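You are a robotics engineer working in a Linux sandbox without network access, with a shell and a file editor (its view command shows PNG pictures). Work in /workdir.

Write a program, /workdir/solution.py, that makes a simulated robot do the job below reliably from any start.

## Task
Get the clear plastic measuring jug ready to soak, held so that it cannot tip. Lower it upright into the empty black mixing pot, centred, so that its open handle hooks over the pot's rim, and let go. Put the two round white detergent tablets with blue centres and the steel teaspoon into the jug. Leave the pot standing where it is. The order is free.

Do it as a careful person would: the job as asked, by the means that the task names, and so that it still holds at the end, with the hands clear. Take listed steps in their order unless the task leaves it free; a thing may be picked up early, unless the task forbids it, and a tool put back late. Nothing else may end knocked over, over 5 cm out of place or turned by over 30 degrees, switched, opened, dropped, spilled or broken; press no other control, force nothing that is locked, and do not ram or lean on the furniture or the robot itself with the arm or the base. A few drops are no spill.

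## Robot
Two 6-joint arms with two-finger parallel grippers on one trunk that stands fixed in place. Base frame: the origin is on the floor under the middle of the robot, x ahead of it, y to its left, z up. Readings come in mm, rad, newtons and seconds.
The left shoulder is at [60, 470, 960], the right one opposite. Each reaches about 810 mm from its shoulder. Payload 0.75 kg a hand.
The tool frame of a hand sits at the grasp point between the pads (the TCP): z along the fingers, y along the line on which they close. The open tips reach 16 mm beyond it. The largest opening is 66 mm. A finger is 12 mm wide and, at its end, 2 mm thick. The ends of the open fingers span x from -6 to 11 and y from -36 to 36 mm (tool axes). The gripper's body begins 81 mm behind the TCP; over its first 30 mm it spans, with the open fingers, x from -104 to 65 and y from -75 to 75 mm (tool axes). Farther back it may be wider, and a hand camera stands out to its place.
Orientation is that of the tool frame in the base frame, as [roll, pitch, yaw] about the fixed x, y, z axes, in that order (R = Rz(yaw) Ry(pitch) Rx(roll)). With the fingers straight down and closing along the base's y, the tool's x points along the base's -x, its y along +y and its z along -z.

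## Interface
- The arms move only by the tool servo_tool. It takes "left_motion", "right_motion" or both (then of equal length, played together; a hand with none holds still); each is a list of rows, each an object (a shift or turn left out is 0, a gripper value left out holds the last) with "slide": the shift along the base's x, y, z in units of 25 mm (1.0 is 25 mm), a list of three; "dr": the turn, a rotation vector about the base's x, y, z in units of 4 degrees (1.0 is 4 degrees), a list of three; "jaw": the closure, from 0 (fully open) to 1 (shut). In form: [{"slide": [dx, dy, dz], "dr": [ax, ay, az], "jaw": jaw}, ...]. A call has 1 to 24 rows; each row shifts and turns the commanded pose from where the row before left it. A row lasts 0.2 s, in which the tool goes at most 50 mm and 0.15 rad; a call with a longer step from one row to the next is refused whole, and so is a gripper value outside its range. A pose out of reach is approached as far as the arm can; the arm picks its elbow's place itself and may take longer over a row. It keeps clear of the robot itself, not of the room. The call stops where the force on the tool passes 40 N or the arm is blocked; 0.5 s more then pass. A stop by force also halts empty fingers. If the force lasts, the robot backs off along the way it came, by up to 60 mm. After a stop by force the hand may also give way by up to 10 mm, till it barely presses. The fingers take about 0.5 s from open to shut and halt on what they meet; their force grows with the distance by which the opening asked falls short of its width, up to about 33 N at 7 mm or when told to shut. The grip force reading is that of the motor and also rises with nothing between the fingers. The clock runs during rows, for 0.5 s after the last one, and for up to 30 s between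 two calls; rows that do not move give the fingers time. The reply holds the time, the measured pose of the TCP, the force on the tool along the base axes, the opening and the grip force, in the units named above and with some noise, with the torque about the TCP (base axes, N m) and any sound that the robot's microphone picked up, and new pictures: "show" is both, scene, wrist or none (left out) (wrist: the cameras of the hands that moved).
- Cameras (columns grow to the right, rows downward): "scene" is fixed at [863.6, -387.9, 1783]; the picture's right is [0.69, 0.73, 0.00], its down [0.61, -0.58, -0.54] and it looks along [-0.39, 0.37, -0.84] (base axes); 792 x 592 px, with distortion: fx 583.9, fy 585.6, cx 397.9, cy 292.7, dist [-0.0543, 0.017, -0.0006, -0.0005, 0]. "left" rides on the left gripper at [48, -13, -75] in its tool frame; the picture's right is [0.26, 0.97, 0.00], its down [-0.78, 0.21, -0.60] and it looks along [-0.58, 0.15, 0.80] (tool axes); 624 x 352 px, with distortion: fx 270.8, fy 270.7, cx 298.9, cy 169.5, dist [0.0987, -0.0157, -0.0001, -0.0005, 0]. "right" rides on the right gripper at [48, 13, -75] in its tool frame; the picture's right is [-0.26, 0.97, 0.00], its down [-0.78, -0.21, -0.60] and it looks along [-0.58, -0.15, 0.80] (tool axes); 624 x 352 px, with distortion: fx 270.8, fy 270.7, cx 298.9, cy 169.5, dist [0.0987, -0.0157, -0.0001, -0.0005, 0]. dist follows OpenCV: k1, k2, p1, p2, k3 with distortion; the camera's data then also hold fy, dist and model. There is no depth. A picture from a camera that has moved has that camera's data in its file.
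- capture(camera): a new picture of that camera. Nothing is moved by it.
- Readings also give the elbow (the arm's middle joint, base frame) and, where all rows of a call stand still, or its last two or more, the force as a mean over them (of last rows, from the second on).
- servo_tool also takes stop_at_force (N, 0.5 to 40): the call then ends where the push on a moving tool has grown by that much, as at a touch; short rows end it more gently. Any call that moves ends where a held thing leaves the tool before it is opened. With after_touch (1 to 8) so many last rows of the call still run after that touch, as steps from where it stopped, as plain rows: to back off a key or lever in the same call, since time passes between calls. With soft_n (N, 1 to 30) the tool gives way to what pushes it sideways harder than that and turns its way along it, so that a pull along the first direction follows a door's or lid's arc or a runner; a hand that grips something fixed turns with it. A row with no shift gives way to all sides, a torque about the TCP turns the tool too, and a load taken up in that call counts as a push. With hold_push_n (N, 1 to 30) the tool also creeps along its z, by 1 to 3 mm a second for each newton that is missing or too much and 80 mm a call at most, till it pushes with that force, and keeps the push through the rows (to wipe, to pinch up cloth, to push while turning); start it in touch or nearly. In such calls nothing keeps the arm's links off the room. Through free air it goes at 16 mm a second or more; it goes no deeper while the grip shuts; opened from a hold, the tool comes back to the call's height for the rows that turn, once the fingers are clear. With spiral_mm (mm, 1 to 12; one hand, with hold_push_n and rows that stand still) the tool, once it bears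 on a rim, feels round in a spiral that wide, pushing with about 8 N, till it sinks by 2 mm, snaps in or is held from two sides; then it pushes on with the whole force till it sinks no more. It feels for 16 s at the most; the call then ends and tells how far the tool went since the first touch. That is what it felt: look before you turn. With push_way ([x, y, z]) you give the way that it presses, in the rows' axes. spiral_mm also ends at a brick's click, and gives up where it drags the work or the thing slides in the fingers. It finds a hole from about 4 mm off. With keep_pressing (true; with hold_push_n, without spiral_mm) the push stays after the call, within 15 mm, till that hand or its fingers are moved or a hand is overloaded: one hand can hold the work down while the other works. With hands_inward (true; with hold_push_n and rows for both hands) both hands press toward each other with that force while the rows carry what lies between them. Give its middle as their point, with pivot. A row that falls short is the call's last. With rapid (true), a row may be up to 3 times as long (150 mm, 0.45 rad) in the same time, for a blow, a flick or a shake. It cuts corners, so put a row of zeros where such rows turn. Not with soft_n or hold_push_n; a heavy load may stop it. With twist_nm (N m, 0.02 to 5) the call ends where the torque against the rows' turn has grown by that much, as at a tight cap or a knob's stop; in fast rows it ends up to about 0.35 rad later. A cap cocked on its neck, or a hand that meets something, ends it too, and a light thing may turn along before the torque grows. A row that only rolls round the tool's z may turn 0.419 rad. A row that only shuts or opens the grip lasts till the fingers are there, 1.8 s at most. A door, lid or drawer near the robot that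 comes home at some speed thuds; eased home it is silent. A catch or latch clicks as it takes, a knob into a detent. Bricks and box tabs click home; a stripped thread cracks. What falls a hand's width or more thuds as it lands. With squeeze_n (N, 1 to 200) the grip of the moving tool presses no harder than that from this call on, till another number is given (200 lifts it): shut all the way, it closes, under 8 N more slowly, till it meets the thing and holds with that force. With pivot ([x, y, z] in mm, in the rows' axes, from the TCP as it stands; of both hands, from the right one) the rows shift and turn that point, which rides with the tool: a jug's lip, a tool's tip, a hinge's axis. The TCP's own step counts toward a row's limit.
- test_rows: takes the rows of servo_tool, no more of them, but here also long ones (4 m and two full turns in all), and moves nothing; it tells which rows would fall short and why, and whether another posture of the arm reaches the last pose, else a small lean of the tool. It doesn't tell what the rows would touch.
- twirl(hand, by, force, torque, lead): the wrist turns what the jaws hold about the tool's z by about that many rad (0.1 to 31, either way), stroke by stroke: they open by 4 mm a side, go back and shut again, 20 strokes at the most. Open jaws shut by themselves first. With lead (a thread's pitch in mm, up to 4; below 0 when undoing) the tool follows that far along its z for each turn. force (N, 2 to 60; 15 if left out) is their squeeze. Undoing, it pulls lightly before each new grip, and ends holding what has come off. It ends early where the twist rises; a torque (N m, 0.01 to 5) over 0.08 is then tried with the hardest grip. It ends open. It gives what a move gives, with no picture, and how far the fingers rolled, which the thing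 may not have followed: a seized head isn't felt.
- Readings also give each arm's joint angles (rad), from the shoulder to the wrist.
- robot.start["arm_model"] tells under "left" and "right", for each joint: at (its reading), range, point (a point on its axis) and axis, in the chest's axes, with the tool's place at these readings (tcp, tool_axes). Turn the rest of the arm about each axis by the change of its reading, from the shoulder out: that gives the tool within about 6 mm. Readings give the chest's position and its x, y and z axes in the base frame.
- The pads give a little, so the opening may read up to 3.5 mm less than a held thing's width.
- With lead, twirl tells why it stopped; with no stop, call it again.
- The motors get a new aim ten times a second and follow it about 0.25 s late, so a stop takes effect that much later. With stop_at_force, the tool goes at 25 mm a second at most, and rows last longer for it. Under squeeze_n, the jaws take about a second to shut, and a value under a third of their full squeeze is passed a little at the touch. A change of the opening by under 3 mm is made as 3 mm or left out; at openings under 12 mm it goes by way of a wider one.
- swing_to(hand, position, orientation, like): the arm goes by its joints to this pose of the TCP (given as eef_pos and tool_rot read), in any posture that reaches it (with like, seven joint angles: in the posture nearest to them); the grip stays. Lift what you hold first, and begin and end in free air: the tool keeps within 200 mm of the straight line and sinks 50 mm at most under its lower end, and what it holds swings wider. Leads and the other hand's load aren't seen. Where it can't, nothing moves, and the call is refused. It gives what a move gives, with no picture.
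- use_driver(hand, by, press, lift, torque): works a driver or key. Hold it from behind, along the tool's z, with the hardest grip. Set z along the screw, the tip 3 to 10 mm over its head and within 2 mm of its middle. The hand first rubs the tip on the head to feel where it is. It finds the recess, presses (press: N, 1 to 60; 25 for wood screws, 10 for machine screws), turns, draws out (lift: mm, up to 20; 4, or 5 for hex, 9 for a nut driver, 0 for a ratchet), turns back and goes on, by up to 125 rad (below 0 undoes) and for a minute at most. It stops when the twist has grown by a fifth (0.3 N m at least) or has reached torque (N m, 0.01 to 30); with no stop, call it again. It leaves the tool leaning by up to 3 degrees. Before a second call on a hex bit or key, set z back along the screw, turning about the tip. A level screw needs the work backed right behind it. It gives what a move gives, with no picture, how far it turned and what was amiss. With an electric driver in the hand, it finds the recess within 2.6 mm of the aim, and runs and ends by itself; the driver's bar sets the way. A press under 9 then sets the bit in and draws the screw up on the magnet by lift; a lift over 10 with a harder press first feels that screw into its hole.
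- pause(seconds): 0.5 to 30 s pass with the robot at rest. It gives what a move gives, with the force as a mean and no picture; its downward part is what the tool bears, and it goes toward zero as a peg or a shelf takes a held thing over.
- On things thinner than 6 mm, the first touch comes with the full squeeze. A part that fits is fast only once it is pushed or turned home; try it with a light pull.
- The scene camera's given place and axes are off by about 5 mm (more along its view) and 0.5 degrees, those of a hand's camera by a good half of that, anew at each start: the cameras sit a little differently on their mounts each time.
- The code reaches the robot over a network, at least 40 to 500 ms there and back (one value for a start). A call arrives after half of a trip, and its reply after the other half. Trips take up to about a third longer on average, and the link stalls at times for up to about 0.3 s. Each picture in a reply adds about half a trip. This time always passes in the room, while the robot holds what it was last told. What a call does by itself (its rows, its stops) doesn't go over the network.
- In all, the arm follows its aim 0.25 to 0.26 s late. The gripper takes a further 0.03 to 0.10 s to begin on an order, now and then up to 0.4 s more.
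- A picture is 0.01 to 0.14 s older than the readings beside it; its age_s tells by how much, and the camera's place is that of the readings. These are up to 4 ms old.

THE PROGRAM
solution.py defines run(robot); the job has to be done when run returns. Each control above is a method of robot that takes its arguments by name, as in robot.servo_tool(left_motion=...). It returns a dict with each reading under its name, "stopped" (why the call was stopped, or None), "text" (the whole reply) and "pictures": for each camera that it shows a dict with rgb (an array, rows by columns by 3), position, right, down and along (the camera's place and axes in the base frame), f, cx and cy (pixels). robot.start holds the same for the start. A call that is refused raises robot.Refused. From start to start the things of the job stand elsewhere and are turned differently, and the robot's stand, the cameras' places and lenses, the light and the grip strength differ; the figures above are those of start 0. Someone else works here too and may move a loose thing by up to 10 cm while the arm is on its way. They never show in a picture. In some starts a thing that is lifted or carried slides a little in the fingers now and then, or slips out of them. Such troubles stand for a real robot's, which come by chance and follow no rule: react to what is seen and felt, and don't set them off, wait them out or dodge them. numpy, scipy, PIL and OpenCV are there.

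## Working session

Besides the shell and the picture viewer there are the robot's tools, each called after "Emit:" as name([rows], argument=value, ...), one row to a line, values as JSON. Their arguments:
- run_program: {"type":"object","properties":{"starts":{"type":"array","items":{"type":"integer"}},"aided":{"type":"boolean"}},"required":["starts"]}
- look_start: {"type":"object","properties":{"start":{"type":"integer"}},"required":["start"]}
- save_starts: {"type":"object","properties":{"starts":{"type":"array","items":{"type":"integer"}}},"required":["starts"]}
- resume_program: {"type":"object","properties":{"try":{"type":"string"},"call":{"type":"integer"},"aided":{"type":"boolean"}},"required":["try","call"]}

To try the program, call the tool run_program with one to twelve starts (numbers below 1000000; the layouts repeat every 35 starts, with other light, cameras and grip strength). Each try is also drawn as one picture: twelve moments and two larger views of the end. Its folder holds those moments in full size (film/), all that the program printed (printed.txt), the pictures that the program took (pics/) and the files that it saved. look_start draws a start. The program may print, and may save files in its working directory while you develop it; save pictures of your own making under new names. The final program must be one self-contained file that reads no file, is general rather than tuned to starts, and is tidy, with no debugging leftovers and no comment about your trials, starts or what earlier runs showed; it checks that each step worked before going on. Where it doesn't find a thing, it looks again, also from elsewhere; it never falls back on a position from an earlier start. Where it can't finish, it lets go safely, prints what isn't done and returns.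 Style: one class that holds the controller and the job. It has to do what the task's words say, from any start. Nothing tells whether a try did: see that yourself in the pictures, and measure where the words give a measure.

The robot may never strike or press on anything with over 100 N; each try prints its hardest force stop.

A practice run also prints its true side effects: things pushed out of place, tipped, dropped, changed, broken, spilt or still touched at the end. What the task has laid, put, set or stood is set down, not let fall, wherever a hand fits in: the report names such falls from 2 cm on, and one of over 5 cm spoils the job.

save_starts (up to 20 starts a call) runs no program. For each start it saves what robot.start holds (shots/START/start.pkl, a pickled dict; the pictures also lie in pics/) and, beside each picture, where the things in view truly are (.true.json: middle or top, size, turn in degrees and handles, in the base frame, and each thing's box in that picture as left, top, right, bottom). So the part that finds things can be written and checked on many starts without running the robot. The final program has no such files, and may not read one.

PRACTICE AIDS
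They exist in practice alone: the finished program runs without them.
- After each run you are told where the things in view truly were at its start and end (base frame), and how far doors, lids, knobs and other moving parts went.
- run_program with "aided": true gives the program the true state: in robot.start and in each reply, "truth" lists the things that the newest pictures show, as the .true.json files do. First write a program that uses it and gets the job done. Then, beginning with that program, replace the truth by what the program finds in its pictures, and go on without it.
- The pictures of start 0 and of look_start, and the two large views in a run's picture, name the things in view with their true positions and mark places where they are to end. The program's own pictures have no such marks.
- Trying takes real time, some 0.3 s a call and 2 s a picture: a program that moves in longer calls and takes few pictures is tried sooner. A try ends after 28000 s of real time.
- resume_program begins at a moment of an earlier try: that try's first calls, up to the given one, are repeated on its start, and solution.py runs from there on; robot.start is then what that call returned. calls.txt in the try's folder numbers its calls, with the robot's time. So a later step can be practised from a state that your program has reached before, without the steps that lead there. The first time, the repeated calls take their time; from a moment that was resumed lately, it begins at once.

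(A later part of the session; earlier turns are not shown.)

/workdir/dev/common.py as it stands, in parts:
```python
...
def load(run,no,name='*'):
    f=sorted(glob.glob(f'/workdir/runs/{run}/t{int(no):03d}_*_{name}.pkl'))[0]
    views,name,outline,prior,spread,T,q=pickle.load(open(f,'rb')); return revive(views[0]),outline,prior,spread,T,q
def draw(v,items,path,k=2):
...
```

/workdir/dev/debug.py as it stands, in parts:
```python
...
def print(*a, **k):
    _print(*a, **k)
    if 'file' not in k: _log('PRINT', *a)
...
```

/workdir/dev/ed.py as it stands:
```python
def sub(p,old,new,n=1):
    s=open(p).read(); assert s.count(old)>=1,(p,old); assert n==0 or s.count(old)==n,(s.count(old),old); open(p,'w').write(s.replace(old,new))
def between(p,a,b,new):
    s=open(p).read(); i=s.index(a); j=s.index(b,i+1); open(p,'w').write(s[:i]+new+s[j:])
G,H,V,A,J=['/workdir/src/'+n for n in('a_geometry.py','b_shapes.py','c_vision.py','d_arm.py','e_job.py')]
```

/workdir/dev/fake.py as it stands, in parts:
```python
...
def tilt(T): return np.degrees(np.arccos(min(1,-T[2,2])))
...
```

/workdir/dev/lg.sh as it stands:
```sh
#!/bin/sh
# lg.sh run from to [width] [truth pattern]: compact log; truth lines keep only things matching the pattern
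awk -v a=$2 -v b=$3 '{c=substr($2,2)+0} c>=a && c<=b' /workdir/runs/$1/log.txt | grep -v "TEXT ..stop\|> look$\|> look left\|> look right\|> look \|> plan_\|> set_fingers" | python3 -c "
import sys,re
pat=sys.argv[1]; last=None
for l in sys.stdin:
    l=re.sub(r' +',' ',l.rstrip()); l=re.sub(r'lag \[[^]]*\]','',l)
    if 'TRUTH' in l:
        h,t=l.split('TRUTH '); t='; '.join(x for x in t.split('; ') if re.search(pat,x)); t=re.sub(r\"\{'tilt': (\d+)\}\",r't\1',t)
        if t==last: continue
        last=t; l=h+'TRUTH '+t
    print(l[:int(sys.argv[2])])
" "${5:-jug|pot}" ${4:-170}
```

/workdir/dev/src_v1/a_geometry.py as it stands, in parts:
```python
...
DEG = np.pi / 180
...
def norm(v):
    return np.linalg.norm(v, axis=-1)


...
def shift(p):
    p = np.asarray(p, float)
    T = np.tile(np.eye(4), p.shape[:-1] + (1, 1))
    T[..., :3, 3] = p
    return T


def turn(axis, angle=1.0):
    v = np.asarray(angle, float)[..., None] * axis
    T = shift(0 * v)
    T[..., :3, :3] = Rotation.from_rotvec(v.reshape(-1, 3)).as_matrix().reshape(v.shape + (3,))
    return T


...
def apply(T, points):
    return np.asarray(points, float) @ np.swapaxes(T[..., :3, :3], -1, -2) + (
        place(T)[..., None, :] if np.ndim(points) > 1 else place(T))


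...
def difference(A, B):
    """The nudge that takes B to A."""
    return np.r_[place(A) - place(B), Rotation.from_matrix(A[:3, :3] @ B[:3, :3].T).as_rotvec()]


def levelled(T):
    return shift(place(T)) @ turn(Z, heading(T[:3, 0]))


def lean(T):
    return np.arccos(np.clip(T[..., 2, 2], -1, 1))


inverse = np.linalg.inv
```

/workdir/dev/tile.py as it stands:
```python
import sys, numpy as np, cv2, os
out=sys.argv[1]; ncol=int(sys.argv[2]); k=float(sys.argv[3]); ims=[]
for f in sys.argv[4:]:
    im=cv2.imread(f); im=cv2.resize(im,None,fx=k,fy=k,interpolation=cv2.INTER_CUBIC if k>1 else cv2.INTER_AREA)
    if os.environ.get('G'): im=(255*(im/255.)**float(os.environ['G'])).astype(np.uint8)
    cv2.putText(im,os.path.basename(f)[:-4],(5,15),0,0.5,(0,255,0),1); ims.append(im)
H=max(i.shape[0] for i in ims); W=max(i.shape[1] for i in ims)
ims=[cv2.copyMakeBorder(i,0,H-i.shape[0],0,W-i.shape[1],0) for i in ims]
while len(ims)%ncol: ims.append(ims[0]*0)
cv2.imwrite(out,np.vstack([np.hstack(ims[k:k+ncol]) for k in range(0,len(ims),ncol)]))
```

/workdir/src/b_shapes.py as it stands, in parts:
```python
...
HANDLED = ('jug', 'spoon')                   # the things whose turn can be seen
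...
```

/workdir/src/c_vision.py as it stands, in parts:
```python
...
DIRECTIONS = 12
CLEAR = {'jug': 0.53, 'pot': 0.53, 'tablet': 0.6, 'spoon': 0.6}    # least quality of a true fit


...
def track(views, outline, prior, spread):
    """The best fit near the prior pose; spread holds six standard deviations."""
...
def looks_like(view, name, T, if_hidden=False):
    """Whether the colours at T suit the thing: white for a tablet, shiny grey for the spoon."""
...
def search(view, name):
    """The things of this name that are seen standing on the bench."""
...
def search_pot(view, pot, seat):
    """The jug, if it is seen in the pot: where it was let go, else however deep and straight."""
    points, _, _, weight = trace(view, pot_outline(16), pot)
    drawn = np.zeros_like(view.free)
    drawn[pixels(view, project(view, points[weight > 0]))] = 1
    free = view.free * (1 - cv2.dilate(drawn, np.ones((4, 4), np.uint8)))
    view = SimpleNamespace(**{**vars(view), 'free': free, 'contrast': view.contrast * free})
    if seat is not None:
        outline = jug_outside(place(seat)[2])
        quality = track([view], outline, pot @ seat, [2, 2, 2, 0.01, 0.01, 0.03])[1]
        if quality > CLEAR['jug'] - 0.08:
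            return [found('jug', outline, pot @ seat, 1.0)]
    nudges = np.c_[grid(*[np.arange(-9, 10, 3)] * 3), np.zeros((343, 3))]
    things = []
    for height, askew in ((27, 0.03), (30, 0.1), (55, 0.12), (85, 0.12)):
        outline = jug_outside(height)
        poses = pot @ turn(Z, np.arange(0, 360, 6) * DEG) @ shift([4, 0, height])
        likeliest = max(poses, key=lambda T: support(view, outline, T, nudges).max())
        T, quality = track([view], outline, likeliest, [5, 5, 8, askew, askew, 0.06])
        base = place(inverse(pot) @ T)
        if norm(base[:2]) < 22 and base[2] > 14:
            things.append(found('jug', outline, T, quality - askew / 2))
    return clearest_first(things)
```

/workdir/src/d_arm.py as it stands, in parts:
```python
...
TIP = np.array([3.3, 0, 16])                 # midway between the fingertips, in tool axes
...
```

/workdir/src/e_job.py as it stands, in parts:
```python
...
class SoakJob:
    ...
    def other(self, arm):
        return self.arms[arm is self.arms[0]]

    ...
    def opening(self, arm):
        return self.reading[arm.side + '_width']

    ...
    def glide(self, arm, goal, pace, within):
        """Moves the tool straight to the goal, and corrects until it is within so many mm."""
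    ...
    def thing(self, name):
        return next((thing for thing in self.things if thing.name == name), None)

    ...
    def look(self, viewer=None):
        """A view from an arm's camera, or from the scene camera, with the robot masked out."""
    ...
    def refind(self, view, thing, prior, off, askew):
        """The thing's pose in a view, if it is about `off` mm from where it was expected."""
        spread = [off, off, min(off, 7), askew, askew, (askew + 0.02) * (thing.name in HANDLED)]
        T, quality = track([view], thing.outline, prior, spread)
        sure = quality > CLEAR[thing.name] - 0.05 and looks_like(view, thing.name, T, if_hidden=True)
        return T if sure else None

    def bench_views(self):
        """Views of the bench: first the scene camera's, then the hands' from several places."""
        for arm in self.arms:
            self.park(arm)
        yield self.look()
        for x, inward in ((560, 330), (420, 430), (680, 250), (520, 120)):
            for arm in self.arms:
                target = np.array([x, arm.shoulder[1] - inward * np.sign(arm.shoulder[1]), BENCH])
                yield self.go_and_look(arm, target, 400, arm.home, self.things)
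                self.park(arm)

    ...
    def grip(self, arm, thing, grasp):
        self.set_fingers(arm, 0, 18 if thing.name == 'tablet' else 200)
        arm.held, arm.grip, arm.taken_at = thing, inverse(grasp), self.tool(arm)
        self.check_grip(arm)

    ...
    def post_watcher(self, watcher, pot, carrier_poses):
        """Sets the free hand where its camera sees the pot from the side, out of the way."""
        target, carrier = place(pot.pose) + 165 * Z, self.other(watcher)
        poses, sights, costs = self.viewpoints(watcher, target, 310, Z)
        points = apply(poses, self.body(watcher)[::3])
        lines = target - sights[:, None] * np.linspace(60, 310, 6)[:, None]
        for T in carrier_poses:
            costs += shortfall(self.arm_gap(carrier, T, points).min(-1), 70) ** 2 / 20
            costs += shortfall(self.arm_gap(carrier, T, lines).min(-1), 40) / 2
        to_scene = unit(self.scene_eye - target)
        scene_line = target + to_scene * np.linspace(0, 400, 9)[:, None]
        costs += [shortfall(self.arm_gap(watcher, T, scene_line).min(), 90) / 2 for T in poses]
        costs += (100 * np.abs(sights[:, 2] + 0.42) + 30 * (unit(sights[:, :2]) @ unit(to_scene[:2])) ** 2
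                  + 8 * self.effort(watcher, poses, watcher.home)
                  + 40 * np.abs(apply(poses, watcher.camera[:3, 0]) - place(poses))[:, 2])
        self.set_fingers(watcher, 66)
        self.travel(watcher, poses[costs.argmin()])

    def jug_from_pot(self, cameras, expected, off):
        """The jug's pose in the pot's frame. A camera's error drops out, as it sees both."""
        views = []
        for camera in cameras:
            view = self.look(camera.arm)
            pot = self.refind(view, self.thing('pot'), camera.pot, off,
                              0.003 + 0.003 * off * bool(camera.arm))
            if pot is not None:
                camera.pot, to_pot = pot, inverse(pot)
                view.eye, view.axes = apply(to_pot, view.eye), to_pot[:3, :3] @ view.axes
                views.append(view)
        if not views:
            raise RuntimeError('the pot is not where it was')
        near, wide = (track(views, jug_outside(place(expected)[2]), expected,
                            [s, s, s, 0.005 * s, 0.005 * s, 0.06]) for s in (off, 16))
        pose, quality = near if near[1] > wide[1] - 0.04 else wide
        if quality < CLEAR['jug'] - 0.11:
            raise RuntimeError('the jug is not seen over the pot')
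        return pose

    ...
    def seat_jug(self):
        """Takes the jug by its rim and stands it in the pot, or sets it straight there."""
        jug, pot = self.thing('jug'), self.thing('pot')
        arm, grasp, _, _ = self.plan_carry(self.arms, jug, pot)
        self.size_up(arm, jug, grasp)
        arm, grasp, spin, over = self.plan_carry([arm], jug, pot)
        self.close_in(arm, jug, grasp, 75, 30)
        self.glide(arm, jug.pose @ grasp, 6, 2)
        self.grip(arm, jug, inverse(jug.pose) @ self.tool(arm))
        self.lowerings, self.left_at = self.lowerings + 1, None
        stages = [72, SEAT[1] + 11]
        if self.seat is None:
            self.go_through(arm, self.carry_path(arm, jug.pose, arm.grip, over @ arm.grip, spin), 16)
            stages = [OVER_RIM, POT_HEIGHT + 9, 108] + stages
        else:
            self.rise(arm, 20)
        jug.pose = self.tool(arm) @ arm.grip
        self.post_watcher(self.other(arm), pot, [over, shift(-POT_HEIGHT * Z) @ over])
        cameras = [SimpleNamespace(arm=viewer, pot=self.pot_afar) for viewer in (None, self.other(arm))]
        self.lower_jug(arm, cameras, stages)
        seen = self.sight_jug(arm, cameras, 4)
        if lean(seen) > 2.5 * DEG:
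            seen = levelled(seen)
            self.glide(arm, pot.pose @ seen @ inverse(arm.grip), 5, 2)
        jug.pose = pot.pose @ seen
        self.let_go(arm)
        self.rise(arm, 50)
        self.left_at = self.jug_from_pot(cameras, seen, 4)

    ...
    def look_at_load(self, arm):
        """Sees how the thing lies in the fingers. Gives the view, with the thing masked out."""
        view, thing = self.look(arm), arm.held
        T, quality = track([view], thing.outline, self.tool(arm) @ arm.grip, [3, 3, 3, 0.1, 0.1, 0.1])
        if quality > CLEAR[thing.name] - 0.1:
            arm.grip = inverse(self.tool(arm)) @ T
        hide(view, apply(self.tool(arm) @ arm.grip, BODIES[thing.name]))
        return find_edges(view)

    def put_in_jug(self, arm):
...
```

View /tmp/a.jpg

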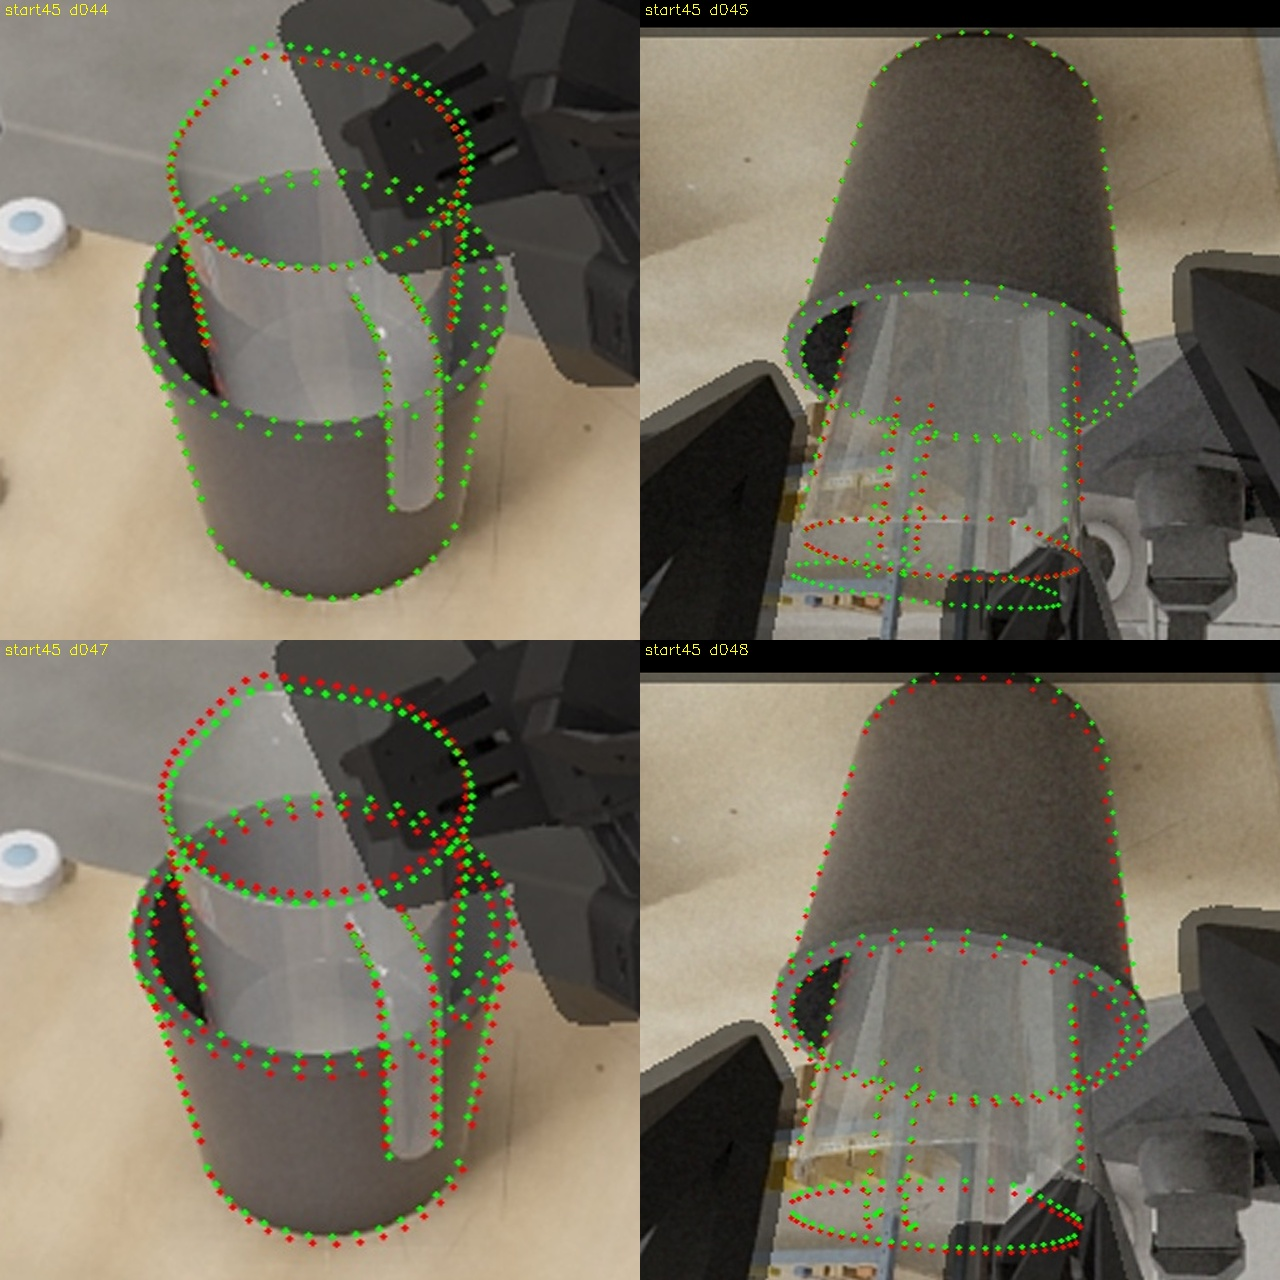

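```bash
cd /workdir; cat > dev/spoons.py <<'E'
import sys,re,glob,numpy as np
from scipy.spatial.transform import Rotation
def nums(s): return [float(x) for x in re.findall(r'-?\d+\.?\d*',s)]
for run in sorted(sum((glob.glob(f'/workdir/runs/{a}*') for a in sys.argv[1:]),[])):
    on=False
    for l in open(run+'/log.txt'):
        m=re.search(r'> grip \w+ spoon (\[.*\])',l)
        if m:
            v=nums(m.group(1)); R=Rotation.from_euler('xyz',v[3:],degrees=True).as_matrix(); on=True
            tip=np.array(v[:3])+R@[3.3,0,16]
            out=f"{run[-11:]} {l.split()[1]} tipx {tip[0]:4.0f} along {np.degrees(np.arcsin(R[0,2])):3.0f} cant {np.degrees(np.arcsin(R[2,1])):3.0f} "; n=0
        if not on: continue
        m=re.search(r'width (\S+) grip (\S+)',l)
        if m and float(m.group(2))>5: out+=f' w{m.group(1)}'
        m=re.search(r'TRUTH.*teaspoon \[(.*?)\] yaw (\S+) \{.tilt.: (\d+)\}',l)
        if m and n<1: out+=f' z{nums(m.group(1))[2]:.0f} t{m.group(3)}'; n+=1
        m=re.search(r'track spoon d\d+ q=(\S+)',l)
        if m: out+=f' q{m.group(1)}'
        m=re.search(r' at \[.* w (\S+)',l)
        if m: w=m.group(1)
        if '> let_go' in l or 'PRINT' in l: print(out,'endw',w,'SLIP' if 'PRINT' in l else ''); on=False
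E
python3 dev/spoons.py 018 019; dev/lg.sh 019_start38 113 118 150 spoon;  dev/lg.sh 019_start45 143 148 150 spoon | tail -5; dev/lg.sh 019_start45 196 200 150 spoon | tail -5; dev/lg.sh 019_start54 55 100 150 "tablet|spoon" | grep -v "track o\|travel\| at \[\|width"
```

```text
018_start11 c150 tipx   -2 along  40 cant -18  w4.7 z890 t6 q0.46 q0.46 endw 4.7 
018_start19 c129 tipx    2 along -30 cant  24  w2.0 z896 t67 q0.29 q0.31 endw 2.0 
018_start22 c133 tipx    0 along  35 cant -24  w1.9 z895 t63 q0.37 q0.45 endw 1.9 
018_start30 c119 tipx    3 along -20 cant -42  w1.6 z886 t51 q0.28 q0.29 endw 1.6 
018_start33 c152 tipx    1 along -35 cant -12  w4.6 z887 t14 q0.61 q0.61 endw 4.5 
/018_start8 c127 tipx    4 along -10 cant -45  w1.7 z890 t48 q0.27 q0.37 endw 1.7 
019_start38 c141 tipx   -6 along  45 cant   3  w5.8 z892 t1 q0.67 q0.72 endw 5.8 
019_start41 c142 tipx   -3 along  40 cant  15  w5.0 z894 t12 q0.39 q0.39 endw 5.0 
019_start42 c134 tipx   -1 along -45 cant   6  w5.5 z891 t13 q0.56 q0.55 endw 5.5 
019_start44 c154 tipx    0 along -35 cant   0  w4.8 z896 t16 q0.59 q0.56 endw 4.8 
019_start45 c179 tipx    1 along -35 cant -15  w2.4 z893 t73 q0.35 endw 4.8 SLIP
019_start45 c232 tipx    1 along -35 cant -24  w2.2 z891 t61 q0.33 q0.34 endw 1.9 
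019_start48 c120 tipx   -8 along  35 cant   0  w5.8 z892 t5 q0.49 q0.50 endw 5.8 
019_start49 c138 tipx    1 along -35 cant  15  w4.6 z894 t2 q0.67 q0.61 endw 4.2 
019_start50 c127 tipx   -1 along -40 cant   0  w5.5 z896 t4 q0.61 q0.56 endw 5.2 
019_start51 c125 tipx   -0 along  30 cant  24  w2.0 z900 t65 q0.39 q0.42 endw 2.0 
019_start52 c128 tipx   -5 along  45 cant  -6  w5.1 z893 t4 q0.58 q0.59 endw 5.1 
019_start53 c143 tipx   -1 along -45 cant  -9  w4.8 z894 t5 q0.65 q0.64 endw 4.8 
019_start54 c128 tipx    1 along -35 cant -21  w4.3 z896 t69 q0.33 q0.32 endw 1.9 
 196.8 c113 width 65.9 grip 0.1
 196.8 c113 > travel right [662.8 -227.0 982.5 | 144.0 -18.7 84.6]
 200.4 c114 at [-0.9 -1.5 -1.1] [-0.3 0.6 -0.2]  F [2.2 2.2 6.2] w 65.9
 200.4 c115 TRUTH teaspoon [ 721. -240. 867.] yaw -29.0 t0
 200.4 c115 track spoon d115 q=0.68 [712.6 -241.5 852.9 | 0.0 2.7 -33.5] moved [ 4.6 6.5 -11.2] [ 1.4 2.3 -3.9]
 200.4 c115 > close_in right spoon [-7.2 -3.8 18.3 | 149.8 36.0 161.2] 60 26
 200.4 c115 > travel right [664.4 -236.7 915.3 | 150.9 33.4 128.3]
 204.5 c116 at [-1.3 -0.8 -2.2] [ 0.4 -0.1 0.3]  F [2.3 1.6 5.6] w 65.9
 204.5 c117 TRUTH teaspoon [ 685. -286. 867.] yaw -26.0 t0
 204.5 c117 track spoon d117 q=0.13 [716.2 -239.4 858.4 | -0.0 2.8 -33.8] moved [3.6 2.1 5.5] [-0. 0.1 -0.4]
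 204.5 c117 PRINT Trouble: the spoon is not where it was
 204.5 c117 > make_safe
 204.5 c117 > rise right 70
 207.4 c118 > travel right [299.9 -470.1 1160.1 | 180.0 0.0 180.0]
 255.4 c147 track spoon d147 q=0.49 [703.5 -215.4 859.2 | 0.1 -1.9 165.0] moved [ 0. -2.8 -0.6] [ 0.2 0.3 -0.2]
 255.4 c147 PRINT Trouble: the spoon is not where it was
 255.4 c147 > make_safe
 255.4 c147 > rise right 70
 258.4 c148 > travel right [300.0 -470.1 1160.1 | 180.0 0.0 180.0]
 343.9 c199 track spoon d199 q=0.55 [735.5 -258.3 865.7 | -1.6 -0.2 155.4] moved [-0.8 0.1 -1.1] [ 0.3 0.2 -0.2]
 343.9 c199 PRINT Trouble: the spoon is not where it was
 343.9 c199 > make_safe
 343.9 c199 > rise right 70
 346.8 c200 > travel right [300.0 -470.1 1160.1 | 180.0 0.0 180.0]
 112.6 c55 TRUTH tablet [643. -92. 868.] yaw 45.0 t0; tablet [549. -85. 868.] yaw -150.0 t0; teaspoon [ 626. -246. 867.] yaw -68.0 t0
 112.6 c55 track tablet d055 q=0.82 [553.5 -82.5 876.5 | 3.5 -0.0 -0.0] moved [12.3 -7. 6.6] [ 3.5 -0. -0. ]
 112.6 c55 > close_in right tablet [-0.0 -7.5 20.5 | -180.0 39.0 -90.0] 60 26
 118.4 c57 TRUTH tablet [643. -92. 868.] yaw 45.0 t0; tablet [601. -42. 868.] yaw -150.0 t0; teaspoon [ 626. -246. 867.] yaw -68.0 t0
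 118.4 c57 track tablet d057 q=0.26 [562.0 -77.8 896.0 | 3.1 -0.1 -0.0] moved [ 8.5 4.8 19.5] [-0.4 -0. 0. ]
 118.4 c57 PRINT Trouble: the tablet is not where it was
 118.4 c57 > make_safe
 118.4 c57 > rise right 70
 126.1 c59 > survey {}
 126.1 c60 pot [422.8 -29.8 859.4 | 0.0 0.0 0.0]
 126.1 c60 jug [423.3 -35.4 891.5 | 0.4 -0.5 -93.4]
 126.1 c60 tablet [639.0 -83.5 859.8 | 0.0 0.0 -0.0]
 126.1 c60 tablet [596.8 -33.4 859.9 | 0.0 0.0 -0.0]
 126.1 c60 spoon [619.9 -237.4 859.8 | 0.0 0.0 -68.1]
 126.1 c60 seat [0.6 -5.5 32.1 | 0.4 -0.5 -93.4]
 126.1 c60 > look_into_jug left
 126.1 c60 > go_and_look left 200 [293.4 466.4 1166.4 | -178.7 2.2 178.1]
 138.3 c63 > pick_up left tablet [-3.8 10.3 18.1 | 180.0 54.0 110.0]
 138.3 c63 > size_up left tablet [-3.8 10.3 18.1 | 180.0 54.0 110.0]
 138.3 c63 > go_and_look left 220 [598.5 -34.7 875.7 | 180.0 54.0 110.0]
 144.2 c66 track tablet d066 q=0.81 [595.3 -42.1 853.5 | 0.2 -1.1 -0.0] moved [-7. 3. -4.1] [ 0.2 -1.1 0. ]
 144.2 c66 PRINT Trouble: no hand can take the tablet to the jug
 144.2 c66 > make_safe
 144.2 c66 > rise left 70
 153.5 c68 > survey {}
 153.5 c69 pot [422.8 -29.8 859.4 | 0.0 0.0 0.0]
 153.5 c69 jug [423.3 -35.3 891.5 | 0.4 -0.5 -93.4]
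 153.5 c69 tablet [639.0 -83.5 859.8 | 0.0 0.0 -0.0]
 153.5 c69 tablet [596.8 -33.4 859.9 | 0.0 0.0 -0.0]
 153.5 c69 spoon [619.9 -237.4 859.8 | 0.0 0.0 -68.1]
 153.5 c69 seat [0.6 -5.5 32.1 | 0.4 -0.5 -93.4]
 153.5 c69 > look_into_jug left
 153.5 c69 > go_and_look left 200 [296.9 468.1 1171.2 | -179.1 1.8 179.4]
 165.6 c72 > pick_up left tablet [-3.8 10.3 18.1 | 180.0 54.0 110.0]
 165.6 c72 > size_up left tablet [-3.8 10.3 18.1 | 180.0 54.0 110.0]
 165.6 c72 > go_and_look left 220 [598.6 -34.7 875.5 | -180.0 54.0 110.0]
 171.4 c75 track tablet d075 q=0.81 [595.7 -42.1 853.3 | 0.3 -1.2 -0.0] moved [-6.7 2.9 -4.2] [ 0.3 -1.2 0. ]
 171.4 c75 PRINT Trouble: no hand can take the tablet to the jug
 171.4 c75 > make_safe
 171.4 c75 > rise left 70
 180.9 c77 > survey {}
 180.9 c78 pot [422.8 -29.8 859.4 | 0.0 0.0 0.0]
 180.9 c78 jug [423.3 -35.4 891.5 | 0.4 -0.5 -93.4]
 180.9 c78 tablet [639.0 -83.5 859.8 | 0.0 0.0 -0.0]
 180.9 c78 tablet [596.8 -33.4 859.9 | 0.0 0.0 -0.0]
 180.9 c78 spoon [619.9 -237.4 859.8 | 0.0 0.0 -68.1]
 180.9 c78 seat [0.6 -5.5 32.1 | 0.4 -0.5 -93.4]
 180.9 c78 > look_into_jug right
 180.9 c78 > go_and_look right 200 [295.6 -471.8 1168.0 | 179.3 2.9 -179.6]
 190.7 c81 > pick_up right tablet [-4.5 -7.8 19.6 | -180.0 45.0 -120.0]
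 190.7 c81 > size_up right tablet [-4.5 -7.8 19.6 | -180.0 45.0 -120.0]
 190.7 c81 > go_and_look right 220 [630.7 -90.2 889.7 | -180.0 45.0 -120.0]
 200.7 c85 track tablet d085 q=0.81 [644.5 -92.1 871.8 | 3.1 -0.5 -0.0] moved [ 9.3 -9.7 1.7] [ 3.1 -0.5 -0. ]
 200.7 c85 > close_in right tablet [-4.1 -7.1 20.1 | -180.0 42.0 -120.0] 60 26
 205.6 c87 track tablet d087 q=0.81 [649.2 -98.7 873.2 | 4.7 -0.6 -0.0] moved [ 4.8 -6.6 1.4] [ 1.6 -0.1 0. ]
 205.6 c87 > glide right [636.0 -124.1 910.5 | 177.3 46.4 -121.9] 12 2.5
 208.4 c89 track tablet d089 q=0.81 [649.4 -99.8 871.9 | 5.3 -0.6 -0.0] moved [ 0.2 -1.1 -1.3] [0.5 0. 0. ]
 210.7 c90 > glide right [645.1 -108.8 891.2 | 176.9 46.8 -122.2] 6 2.5
 213.0 c91 > grip right tablet [-4.1 -7.1 20.1 | -180.0 42.0 -120.0]
 215.2 c92 > rise right 35
 217.1 c93 > put_in_jug right
 217.1 c93 > look_at_load right
 217.1 c94 TRUTH tablet [640. -92. 892.] yaw 45.0 t1; tablet [601. -42. 868.] yaw -150.0 t0; teaspoon [ 626. -246. 867.] yaw -68.0 t0
 217.1 c94 track tablet d094 q=0.82 [645.3 -99.1 894.6 | 6.2 0.0 -0.2] moved [-0.3 -0.2 -0.3] [ 1.2 -0.5 -0.1]
 224.4 c95 > look_at_load right
 224.4 c96 TRUTH tablet [ 430. -17. 1081.] yaw 48.0 t10; tablet [601. -42. 868.] yaw -150.0 t0; teaspoon [ 626. -246. 867.] yaw -68.0 t0
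 224.4 c96 track tablet d096 q=0.79 [427.1 -18.4 1081.7 | -2.8 2.6 5.1] moved [-0.2 -0.2 0. ] [-0.1 0.3 -0. ]
 224.4 c96 > glide right [426.4 -28.5 1094.3 | 180.0 36.0 -114.6] 8 3
 227.5 c97 > glide right [426.4 -28.5 1041.5 | 180.0 36.0 -114.6] 8 3
 230.1 c98 > let_go right
 230.1 c99 TEXT ['heard: thud']
 231.7 c99 > rise right 46.97524431492866
 233.7 c100 > look_into_jug right
 233.7 c100 > go_and_look right 200 [425.5 -30.7 1092.9 | -179.9 36.4 -114.4]
```

```bash
cd /workdir; dev/lg.sh 019_start54 140 171 150 "tablet" | grep -v "track o\|travel\|width" | head -30; r=runs/019_start45; python3 dev/tile.py /tmp/a.jpg 2 0.7 $r/d147.jpg $r/d199.jpg $r/d182.jpg runs/019_start51/d128.jpg
```

```text
 304.8 c140 > rise right 38.22010213491285
 306.7 c141 > look_into_jug right
 306.7 c141 > go_and_look right 200 [412.9 -38.1 1073.5 | 179.9 -41.7 20.4]
 310.2 c143 at [ 1.3 1.5 -0.6] [ 0.1 -0.6 -0.5]  F [ 2.2 0.2 -8. ] w 66.0
 310.2 c144 TRUTH tablet [424. -51. 903.] yaw 48.0 t1; tablet [601. -42. 868.] yaw -150.0 t0
 310.2 c144 > pick_up right tablet [-3.3 -9.1 19.2 | 180.0 48.0 -110.0]
 310.2 c144 > size_up right tablet [-3.3 -9.1 19.2 | 180.0 48.0 -110.0]
 310.2 c144 > go_and_look right 220 [585.4 -41.8 878.3 | -180.0 48.0 -110.0]
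 322.4 c147 at [ 3.9 -6.8 1.5] [ 0.8 0.2 -1.4]  F [1.6 2.1 5.7] w 66.0
 322.4 c148 track tablet d148 q=0.79 [609.2 -41.4 877.0 | 4.4 -0.5 -0.0] moved [20.5 -8.7 17.9] [ 4.4 -0.5 -0. ]
 322.4 c148 > close_in right tablet [-3.3 -9.1 19.2 | 180.0 48.0 -110.0] 60 26
 327.2 c149 at [-0.1 -4.7 -4.4] [-0.4 0.1 -0.5]  F [5.5 1.5 5.5] w 66.0
 327.2 c150 track tablet d150 q=0.80 [611.4 -49.3 874.4 | 5.6 -0.3 -0.0] moved [ 2.2 -7.9 -2.6] [ 1.1 0.2 -0. ]
 327.2 c150 > glide right [601.2 -80.0 908.0 | 177.3 53.3 -112.1] 12 2.5
 331.1 c152 at [-0.7 0.4 -1.4] [-0.1 -0. 0.2]  F [-20.9 -9.6 0.8] w 66.0
 331.1 c153 track tablet d153 q=0.79 [610.4 -50.2 872.4 | 5.9 -0.2 -0.0] moved [-1. -0.9 -2. ] [ 0.4 0.2 -0. ]
 333.2 c154 > glide right [607.0 -61.2 890.5 | 176.8 53.6 -112.5] 6 2.5
 335.5 c155 at [-0.2 -0.7 0.4] [-0.1 0. 0.1]  F [-19.1 -11.2 3.2] w 66.0
 335.5 c155 > grip right tablet [-3.3 -9.1 19.2 | 180.0 48.0 -110.0]
 337.7 c156 > rise right 35
 339.7 c157 > put_in_jug right
 339.7 c157 > look_at_load right
 339.7 c158 TRUTH tablet [424. -51. 903.] yaw 48.0 t1; tablet [603. -42. 892.] yaw -151.0 t1
 339.7 c158 track tablet d158 q=0.81 [610.9 -50.6 896.0 | 6.4 0.5 -0.1] moved [-0.9 -2.1 -2. ] [ 0.5 -0. -0. ]
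 346.4 c159 at [-0.9 3.7 6.6] [ 1.6 -0.3 0.2]  F [15.7 17.9 7.5] w 38.8
 346.4 c159 > look_at_load right
 346.4 c160 TRUTH tablet [424. -51. 903.] yaw 48.0 t1; tablet [ 425. -15. 1073.] yaw -158.0 t16
 346.4 c160 track tablet d160 q=0.81 [422.4 -17.4 1074.1 | -9.3 4.3 -4.6] moved [-0.7 -0.3 0.2] [-0.1 0.5 -0.1]
 346.4 c160 > glide right [430.3 -25.1 1095.7 | -180.0 36.0 -114.4] 8 3
 350.6 c162 at [ 0.3 -0.7 1.7] [ 0.1 -0.1 -0.3]  F [-14.5 -14.2 -10.1] w 38.8
```

View /tmp/a.jpg

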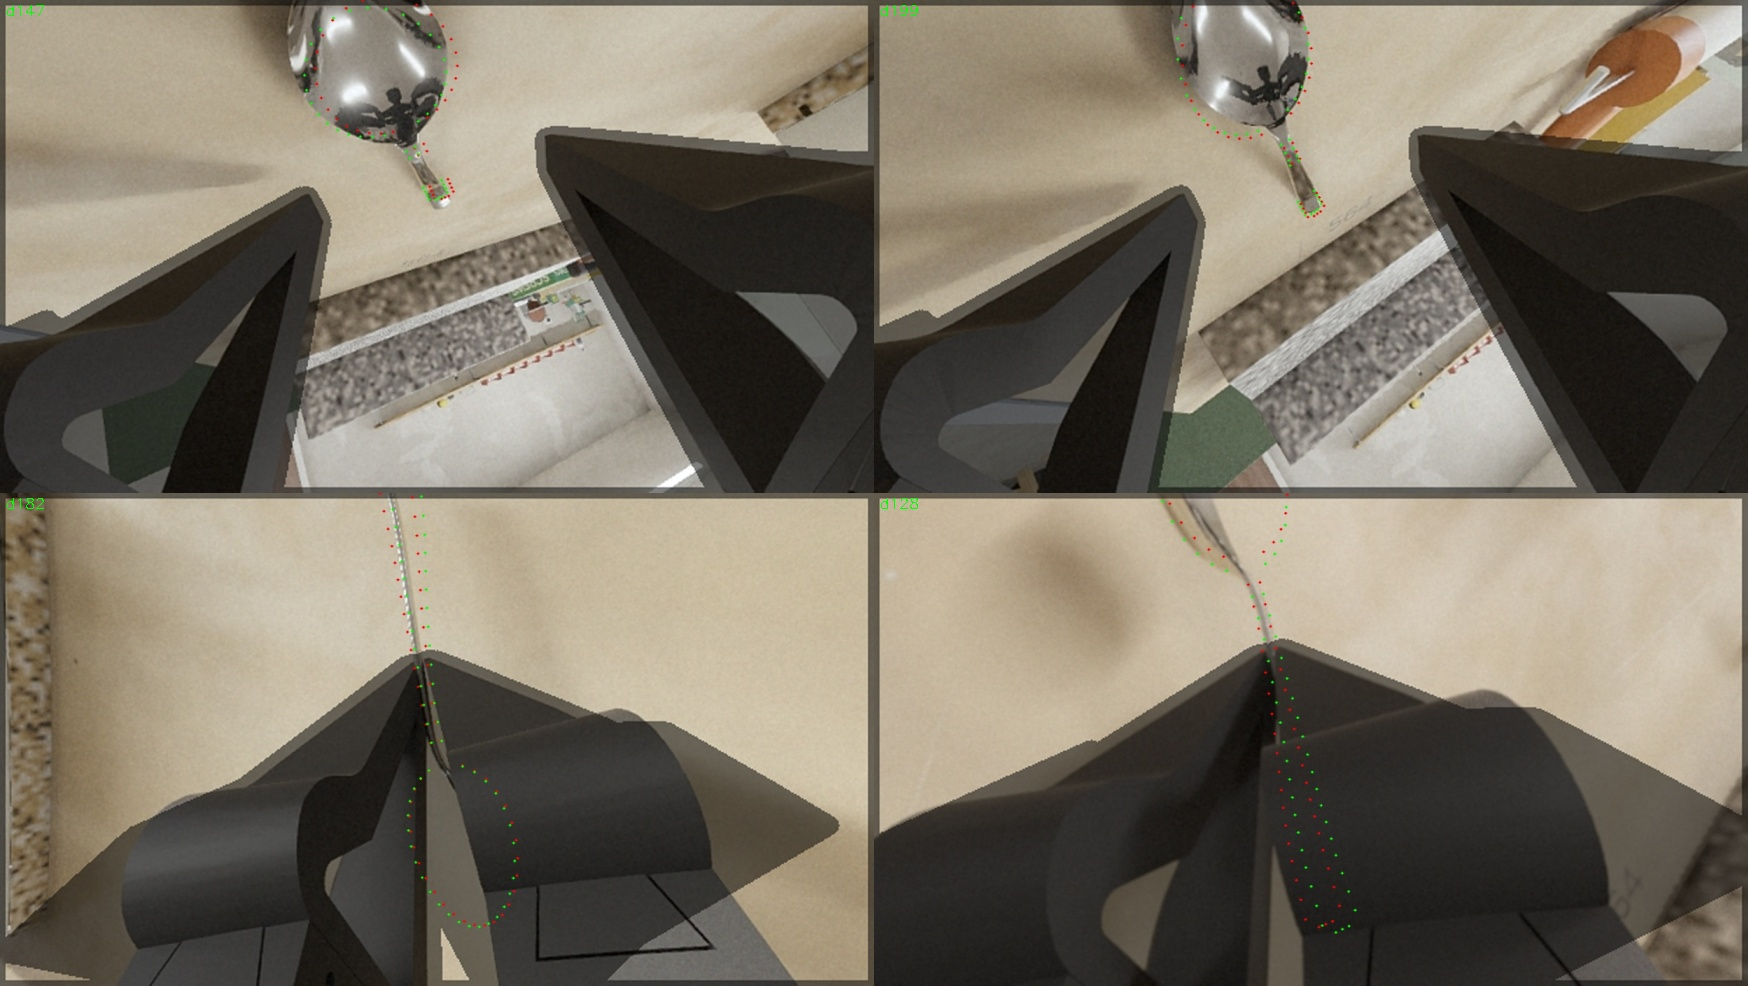

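```bash
cd /workdir; cat > dev/stats.py <<'E'
import sys,re,glob,numpy as np,collections
def nums(s): return [float(x) for x in re.findall(r'-?\d+\.?\d*',s)]
D=collections.defaultdict(list)
for run in sorted(sum((glob.glob(f'/workdir/runs/{a}*') for a in sys.argv[1:]),[])):
    ctx=None
    for l in open(run+'/log.txt'):
        m=re.search(r'> (size_up|close_in|look_into_jug|look_at_load|jug_from_pot|survey)',l)
        if m: ctx=m.group(1); k=0
        m=re.search(r'track (\w+) d(\d+) q=(\S+) .* moved (\[.*?\]) (\[.*?\])',l)
        if m and ctx:
            n=m.group(1); n='o' if n[0]=='o' and n!='o146' else n
            D[ctx+(str(min(k,1)) if ctx in('close_in',) else ''),n].append((float(m.group(3)),np.linalg.norm(nums(m.group(4))),np.linalg.norm(nums(m.group(5))),run[-2:]+':'+m.group(2))); k+=1
for k,v in sorted(D.items()):
    q=sorted(v); d=sorted(v,key=lambda x:-x[1])
    print(k,len(v),'q med %.2f low'%q[len(q)//2][0],[f'{x[0]}@{x[3]}' for x in q[:5]],'| d med %.0f'%d[len(d)//2][1],[f'{x[1]:.0f}@{x[3]}' for x in d[:4]],'rot max %.0f'%max(x[2] for x in v))
E
python3 dev/stats.py 018 019 | tr -d "'"
```

```text
(close_in0, jug) 18 q med 0.75 low [0.66@33:008, 0.66@52:007, 0.7@11:008, 0.7@22:006, 0.71@42:007] | d med 4 [11@52:007, 11@22:006, 10@50:006, 10@t8:008] rot max 2
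(close_in0, o) 1 q med 0.71 low [0.71@19:166] | d med 8 [8@19:166] rot max 2
(close_in0, spoon) 24 q med 0.73 low [0.13@38:117, 0.49@33:121, 0.6@45:144, 0.61@42:116, 0.63@50:116] | d med 7 [14@33:121, 14@38:128, 12@42:116, 11@50:116] rot max 2
(close_in0, tablet) 41 q med 0.83 low [0.26@54:057, 0.78@45:116, 0.8@50:091, 0.8@51:083, 0.8@54:150] | d med 4 [22@54:057, 11@30:080, 10@38:092, 9@33:089] rot max 2
(close_in1, jug) 19 q med 0.75 low [0.65@42:010, 0.69@11:011, 0.71@33:011, 0.72@41:011, 0.73@48:009] | d med 2 [5@52:009, 4@50:008, 4@41:011, 4@t8:011] rot max 1
(close_in1, o) 1 q med 0.72 low [0.72@19:169] | d med 4 [4@19:169] rot max 1
(close_in1, spoon) 21 q med 0.71 low [0.49@45:147, 0.55@45:199, 0.56@50:118, 0.59@53:128, 0.63@42:119] | d med 1 [4@54:113, 3@19:114, 3@38:131, 3@33:134] rot max 1
(close_in1, tablet) 40 q med 0.83 low [0.14@22:083, 0.25@11:065, 0.78@50:093, 0.79@45:118, 0.79@54:153] | d med 1 [6@11:065, 5@22:083, 3@38:069, 2@19:090] rot max 1
(jug_from_pot, o) 272 q med 0.61 low [0.48@30:032, 0.48@19:177, 0.48@19:177, 0.49@30:032, 0.5@30:028] | d med 2 [28@42:018, 28@42:018, 25@19:177, 25@19:177] rot max 10
(jug_from_pot, pot) 272 q med 0.67 low [0.52@54:018, 0.55@42:018, 0.56@48:025, 0.56@54:021, 0.57@41:046] | d med 1 [30@19:018, 26@33:020, 24@30:018, 24@51:017] rot max 5
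(look_at_load, o146) 53 q med 0.60 low [0.0@30:125, 0.02@t8:133, 0.02@51:131, 0.05@45:238, 0.07@22:139] | d med 5 [14@42:102, 12@42:141, 12@38:104, 12@30:067] rot max 1
(look_at_load, pot) 18 q med 0.67 low [0.56@48:127, 0.57@41:149, 0.58@42:142, 0.6@41:089, 0.61@38:148] | d med 1 [2@30:126, 2@t8:134, 2@52:136, 2@42:142] rot max 0
(look_at_load, spoon) 37 q med 0.46 low [0.27@t8:130, 0.28@30:122, 0.29@30:125, 0.29@19:132, 0.31@19:135] | d med 2 [4@38:144, 3@48:123, 3@51:131, 3@22:136] rot max 14
(look_at_load, tablet) 72 q med 0.81 low [0.72@33:076, 0.73@50:078, 0.75@48:071, 0.75@45:099, 0.75@t8:094] | d med 1 [3@19:071, 3@51:068, 3@54:158, 3@30:064] rot max 4
(look_into_jug, o146) 86 q med 0.76 low [0.69@38:156, 0.69@42:151, 0.69@44:107, 0.7@38:112, 0.7@42:111] | d med 8 [30@41:073, 29@41:053, 28@51:056, 28@50:063] rot max 5
(size_up, jug) 18 q med 0.74 low [0.7@50:004, 0.71@33:006, 0.72@53:005, 0.73@48:005, 0.73@38:005] | d med 10 [29@50:004, 27@51:004, 26@41:005, 24@49:005] rot max 7
(size_up, o) 1 q med 0.70 low [0.7@19:164] | d med 11 [11@19:164] rot max 3
(size_up, spoon) 25 q med 0.74 low [0.18@33:109, 0.65@42:114, 0.66@33:119, 0.68@33:130, 0.68@38:115] | d med 8 [18@33:109, 17@51:107, 16@54:107, 16@38:126] rot max 6
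(size_up, tablet) 43 q med 0.83 low [0.79@54:148, 0.81@22:092, 0.81@44:110, 0.81@52:085, 0.81@54:075] | d med 8 [29@54:148, 22@19:085, 16@54:055, 14@54:085] rot max 4
(survey, o) 129 q med 0.57 low [0.21@19:149, 0.25@11:169, 0.29@19:149, 0.3@19:157, 0.3@19:149] | d med 8 [41@11:055, 35@19:196, 34@22:050, 34@11:169] rot max 18
```

```bash
cd /workdir; cat > /tmp/e.py <<'E'
exec(open('dev/ed.py').read())
sub(V,"""CLEAR = {'jug': 0.53, 'pot': 0.53, 'tablet': 0.6, 'spoon': 0.6}    # least quality of a true fit
""","""CLEAR = {'jug': 0.53, 'pot': 0.53, 'tablet': 0.6, 'spoon': 0.6}    # least quality of a new find
FAINT = {'jug': 0.45, 'pot': 0.47, 'tablet': 0.5, 'spoon': 0.44}   # and of a thing found again
""")
sub(V,"quality > CLEAR['jug'] - 0.08","quality > FAINT['jug']")
between(J,"        spread = [off, off, min(off, 7), askew","    def bench_views",'''        for wide, least in ((off, FAINT), (2 * off, CLEAR)):
            spread = [wide, wide, min(wide, 8), askew, askew, (askew + 0.02) * (thing.name in HANDLED)]
            T, quality = track([view], thing.outline, prior, spread)
            if quality > least[thing.name] and looks_like(view, thing.name, T, if_hidden=True):
                return T
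        return None

''')
sub(J,"quality < CLEAR['jug'] - 0.11","quality < FAINT['jug'] - 0.03")
sub(J,"near if near[1] > wide[1] - 0.04 else wide","near if near[1] > wide[1] - 0.02 - 0.06 * (off < 10) else wide")
sub(J,"100 * np.abs(sights[:, 2] + 0.42)","100 * np.abs(sights[:, 2] + 0.6)")
sub(J,"""            pot = self.refind(view, self.thing('pot'), camera.pot, off,
                              0.003 + 0.003 * off * bool(camera.arm))
            if pot is not None:
                camera.pot, to_pot = pot, inverse(pot)
""","""            pot = self.refind(view, self.thing('pot'), camera.pot, camera.off,
                              0.003 + 0.003 * camera.off * bool(camera.arm))
            if pot is not None:
                camera.pot, camera.off, to_pot = pot, 4, inverse(pot)
""")
sub(J,"""        cameras = [SimpleNamespace(arm=viewer, pot=self.pot_afar) for viewer in (None, self.other(arm))]
""","""        cameras = [SimpleNamespace(arm=viewer, pot=self.pot_afar, off=15)
                   for viewer in (None, self.other(arm))]
""")
sub(J,"""        if lean(seen) > 2.5 * DEG:
            seen = levelled(seen)
            self.glide(arm, pot.pose @ seen @ inverse(arm.grip), 5, 2)
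""","""        if lean(seen) > 2 * DEG:             # the fingers weigh on the rim and rock the jug
            self.glide(arm, shift(55 * lean(seen) * Z) @ self.tool(arm), 5, 1.5)
""")
sub(J,"""        view, thing = self.look(arm), arm.held
        T, quality = track([view], thing.outline, self.tool(arm) @ arm.grip, [3, 3, 3, 0.1, 0.1, 0.1])
        if quality > CLEAR[thing.name] - 0.1:
""","""        view, thing = self.look(arm), arm.held
        if thing.name == 'spoon' and self.opening(arm) < 3.2:       # it has rolled onto its faces
            neck = shift(apply(inverse(arm.grip), TIP)[0] * X + 10 * Z)
            arm.grip = arm.grip @ neck @ turn(X, np.arctan(arm.grip[1, 1] / (-arm.grip[1, 2] + 1e-9))) @ inverse(neck)
        T, quality = track([view], thing.outline, self.tool(arm) @ arm.grip, [3, 3, 3, 0.1, 0.1, 0.1])
        if quality > FAINT[thing.name] + 0.05:
""")
E
python3 /tmp/e.py; cat > /tmp/t.py <<'E'
exec(open('/workdir/dev/common.py').read())
ims=[]
for run,no,off in (('019_start45',182,0),('019_start51',128,0),('019_start51',131,0),('018_start19',132,0),('018_start30',122,0),('018_start8',130,0),('018_start22',136,0),('019_start45',235,0)):
    v,outline,prior,spread,T,q=load(run,no,'spoon')
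    cam=shift(v.eye); cam[:3,:3]=v.axes
    m=eye=np.eye(4); m=shift([48,13,-75]); m[:3,:3]=np.array([[-0.26,0.97,0],[-0.78,-0.21,-0.6],[-0.58,-0.15,0.8]]).T
    tool=cam@inverse(m); grip=inverse(tool)@prior
    neck=shift(apply(inverse(grip),TIP)[0]*X+10*Z)
    g2=grip@neck@turn(X,np.arctan(grip[1,1]/(-grip[1,2]+1e-9)))@inverse(neck)
    T2,q2=track([v],outline,tool@g2,[3,3,3,.1,.1,.1])
    print(run,no,'q %.2f -> %.2f'%(q,q2),g2[1,:3].round(2),difference(T2,tool@g2)[:3],difference(T2,tool@g2)[3:]/DEG)
    draw(v,[(outline,tool@g2,(0,0,255)),(outline,T2,(0,255,0))],f'/tmp/s{len(ims)}.jpg'); ims.append(f'/tmp/s{len(ims)}.jpg')
import os; os.system('python3 dev/tile.py /tmp/a.jpg 3 0.45 '+' '.join(ims))
E
python3 /tmp/t.py
```

```text
019_start45 182 q 0.35 -> 0.52 [-0.  0. -1.] [ 0.4 -0.2 -0.9] [ 0.6 -2.1  8.1]
019_start51 128 q 0.39 -> 0.47 [0. 0. 1.] [-0.1 -0.6 -0.1] [-2.3  1.4  5.4]
019_start51 131 q 0.42 -> 0.49 [0. 0. 1.] [-0.5  0.3  0.6] [-5.6 -5.2  1.1]
018_start19 132 q 0.29 -> 0.40 [-0. -0.  1.] [-0.4  1.  -0.5] [-0.2  2.4 -6.8]
018_start30 122 q 0.28 -> 0.46 [-0.  0. -1.] [ 1.4 -0.5  0.5] [-3.8 -3.5  4.8]
018_start8 130 q 0.27 -> 0.45 [-0.  0. -1.] [ 1.  -0.8  0.3] [-4.8 -2.5  4.6]
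018_start22 136 q 0.37 -> 0.44 [ 0. -0. -1.] [-0.4 -0.1 -1.1] [ 3.5 -2.  -0.1]
019_start45 235 q 0.33 -> 0.57 [-0.  0. -1.] [ 0.4 -0.1 -0.7] [-1.3 -3.8  8.1]
```

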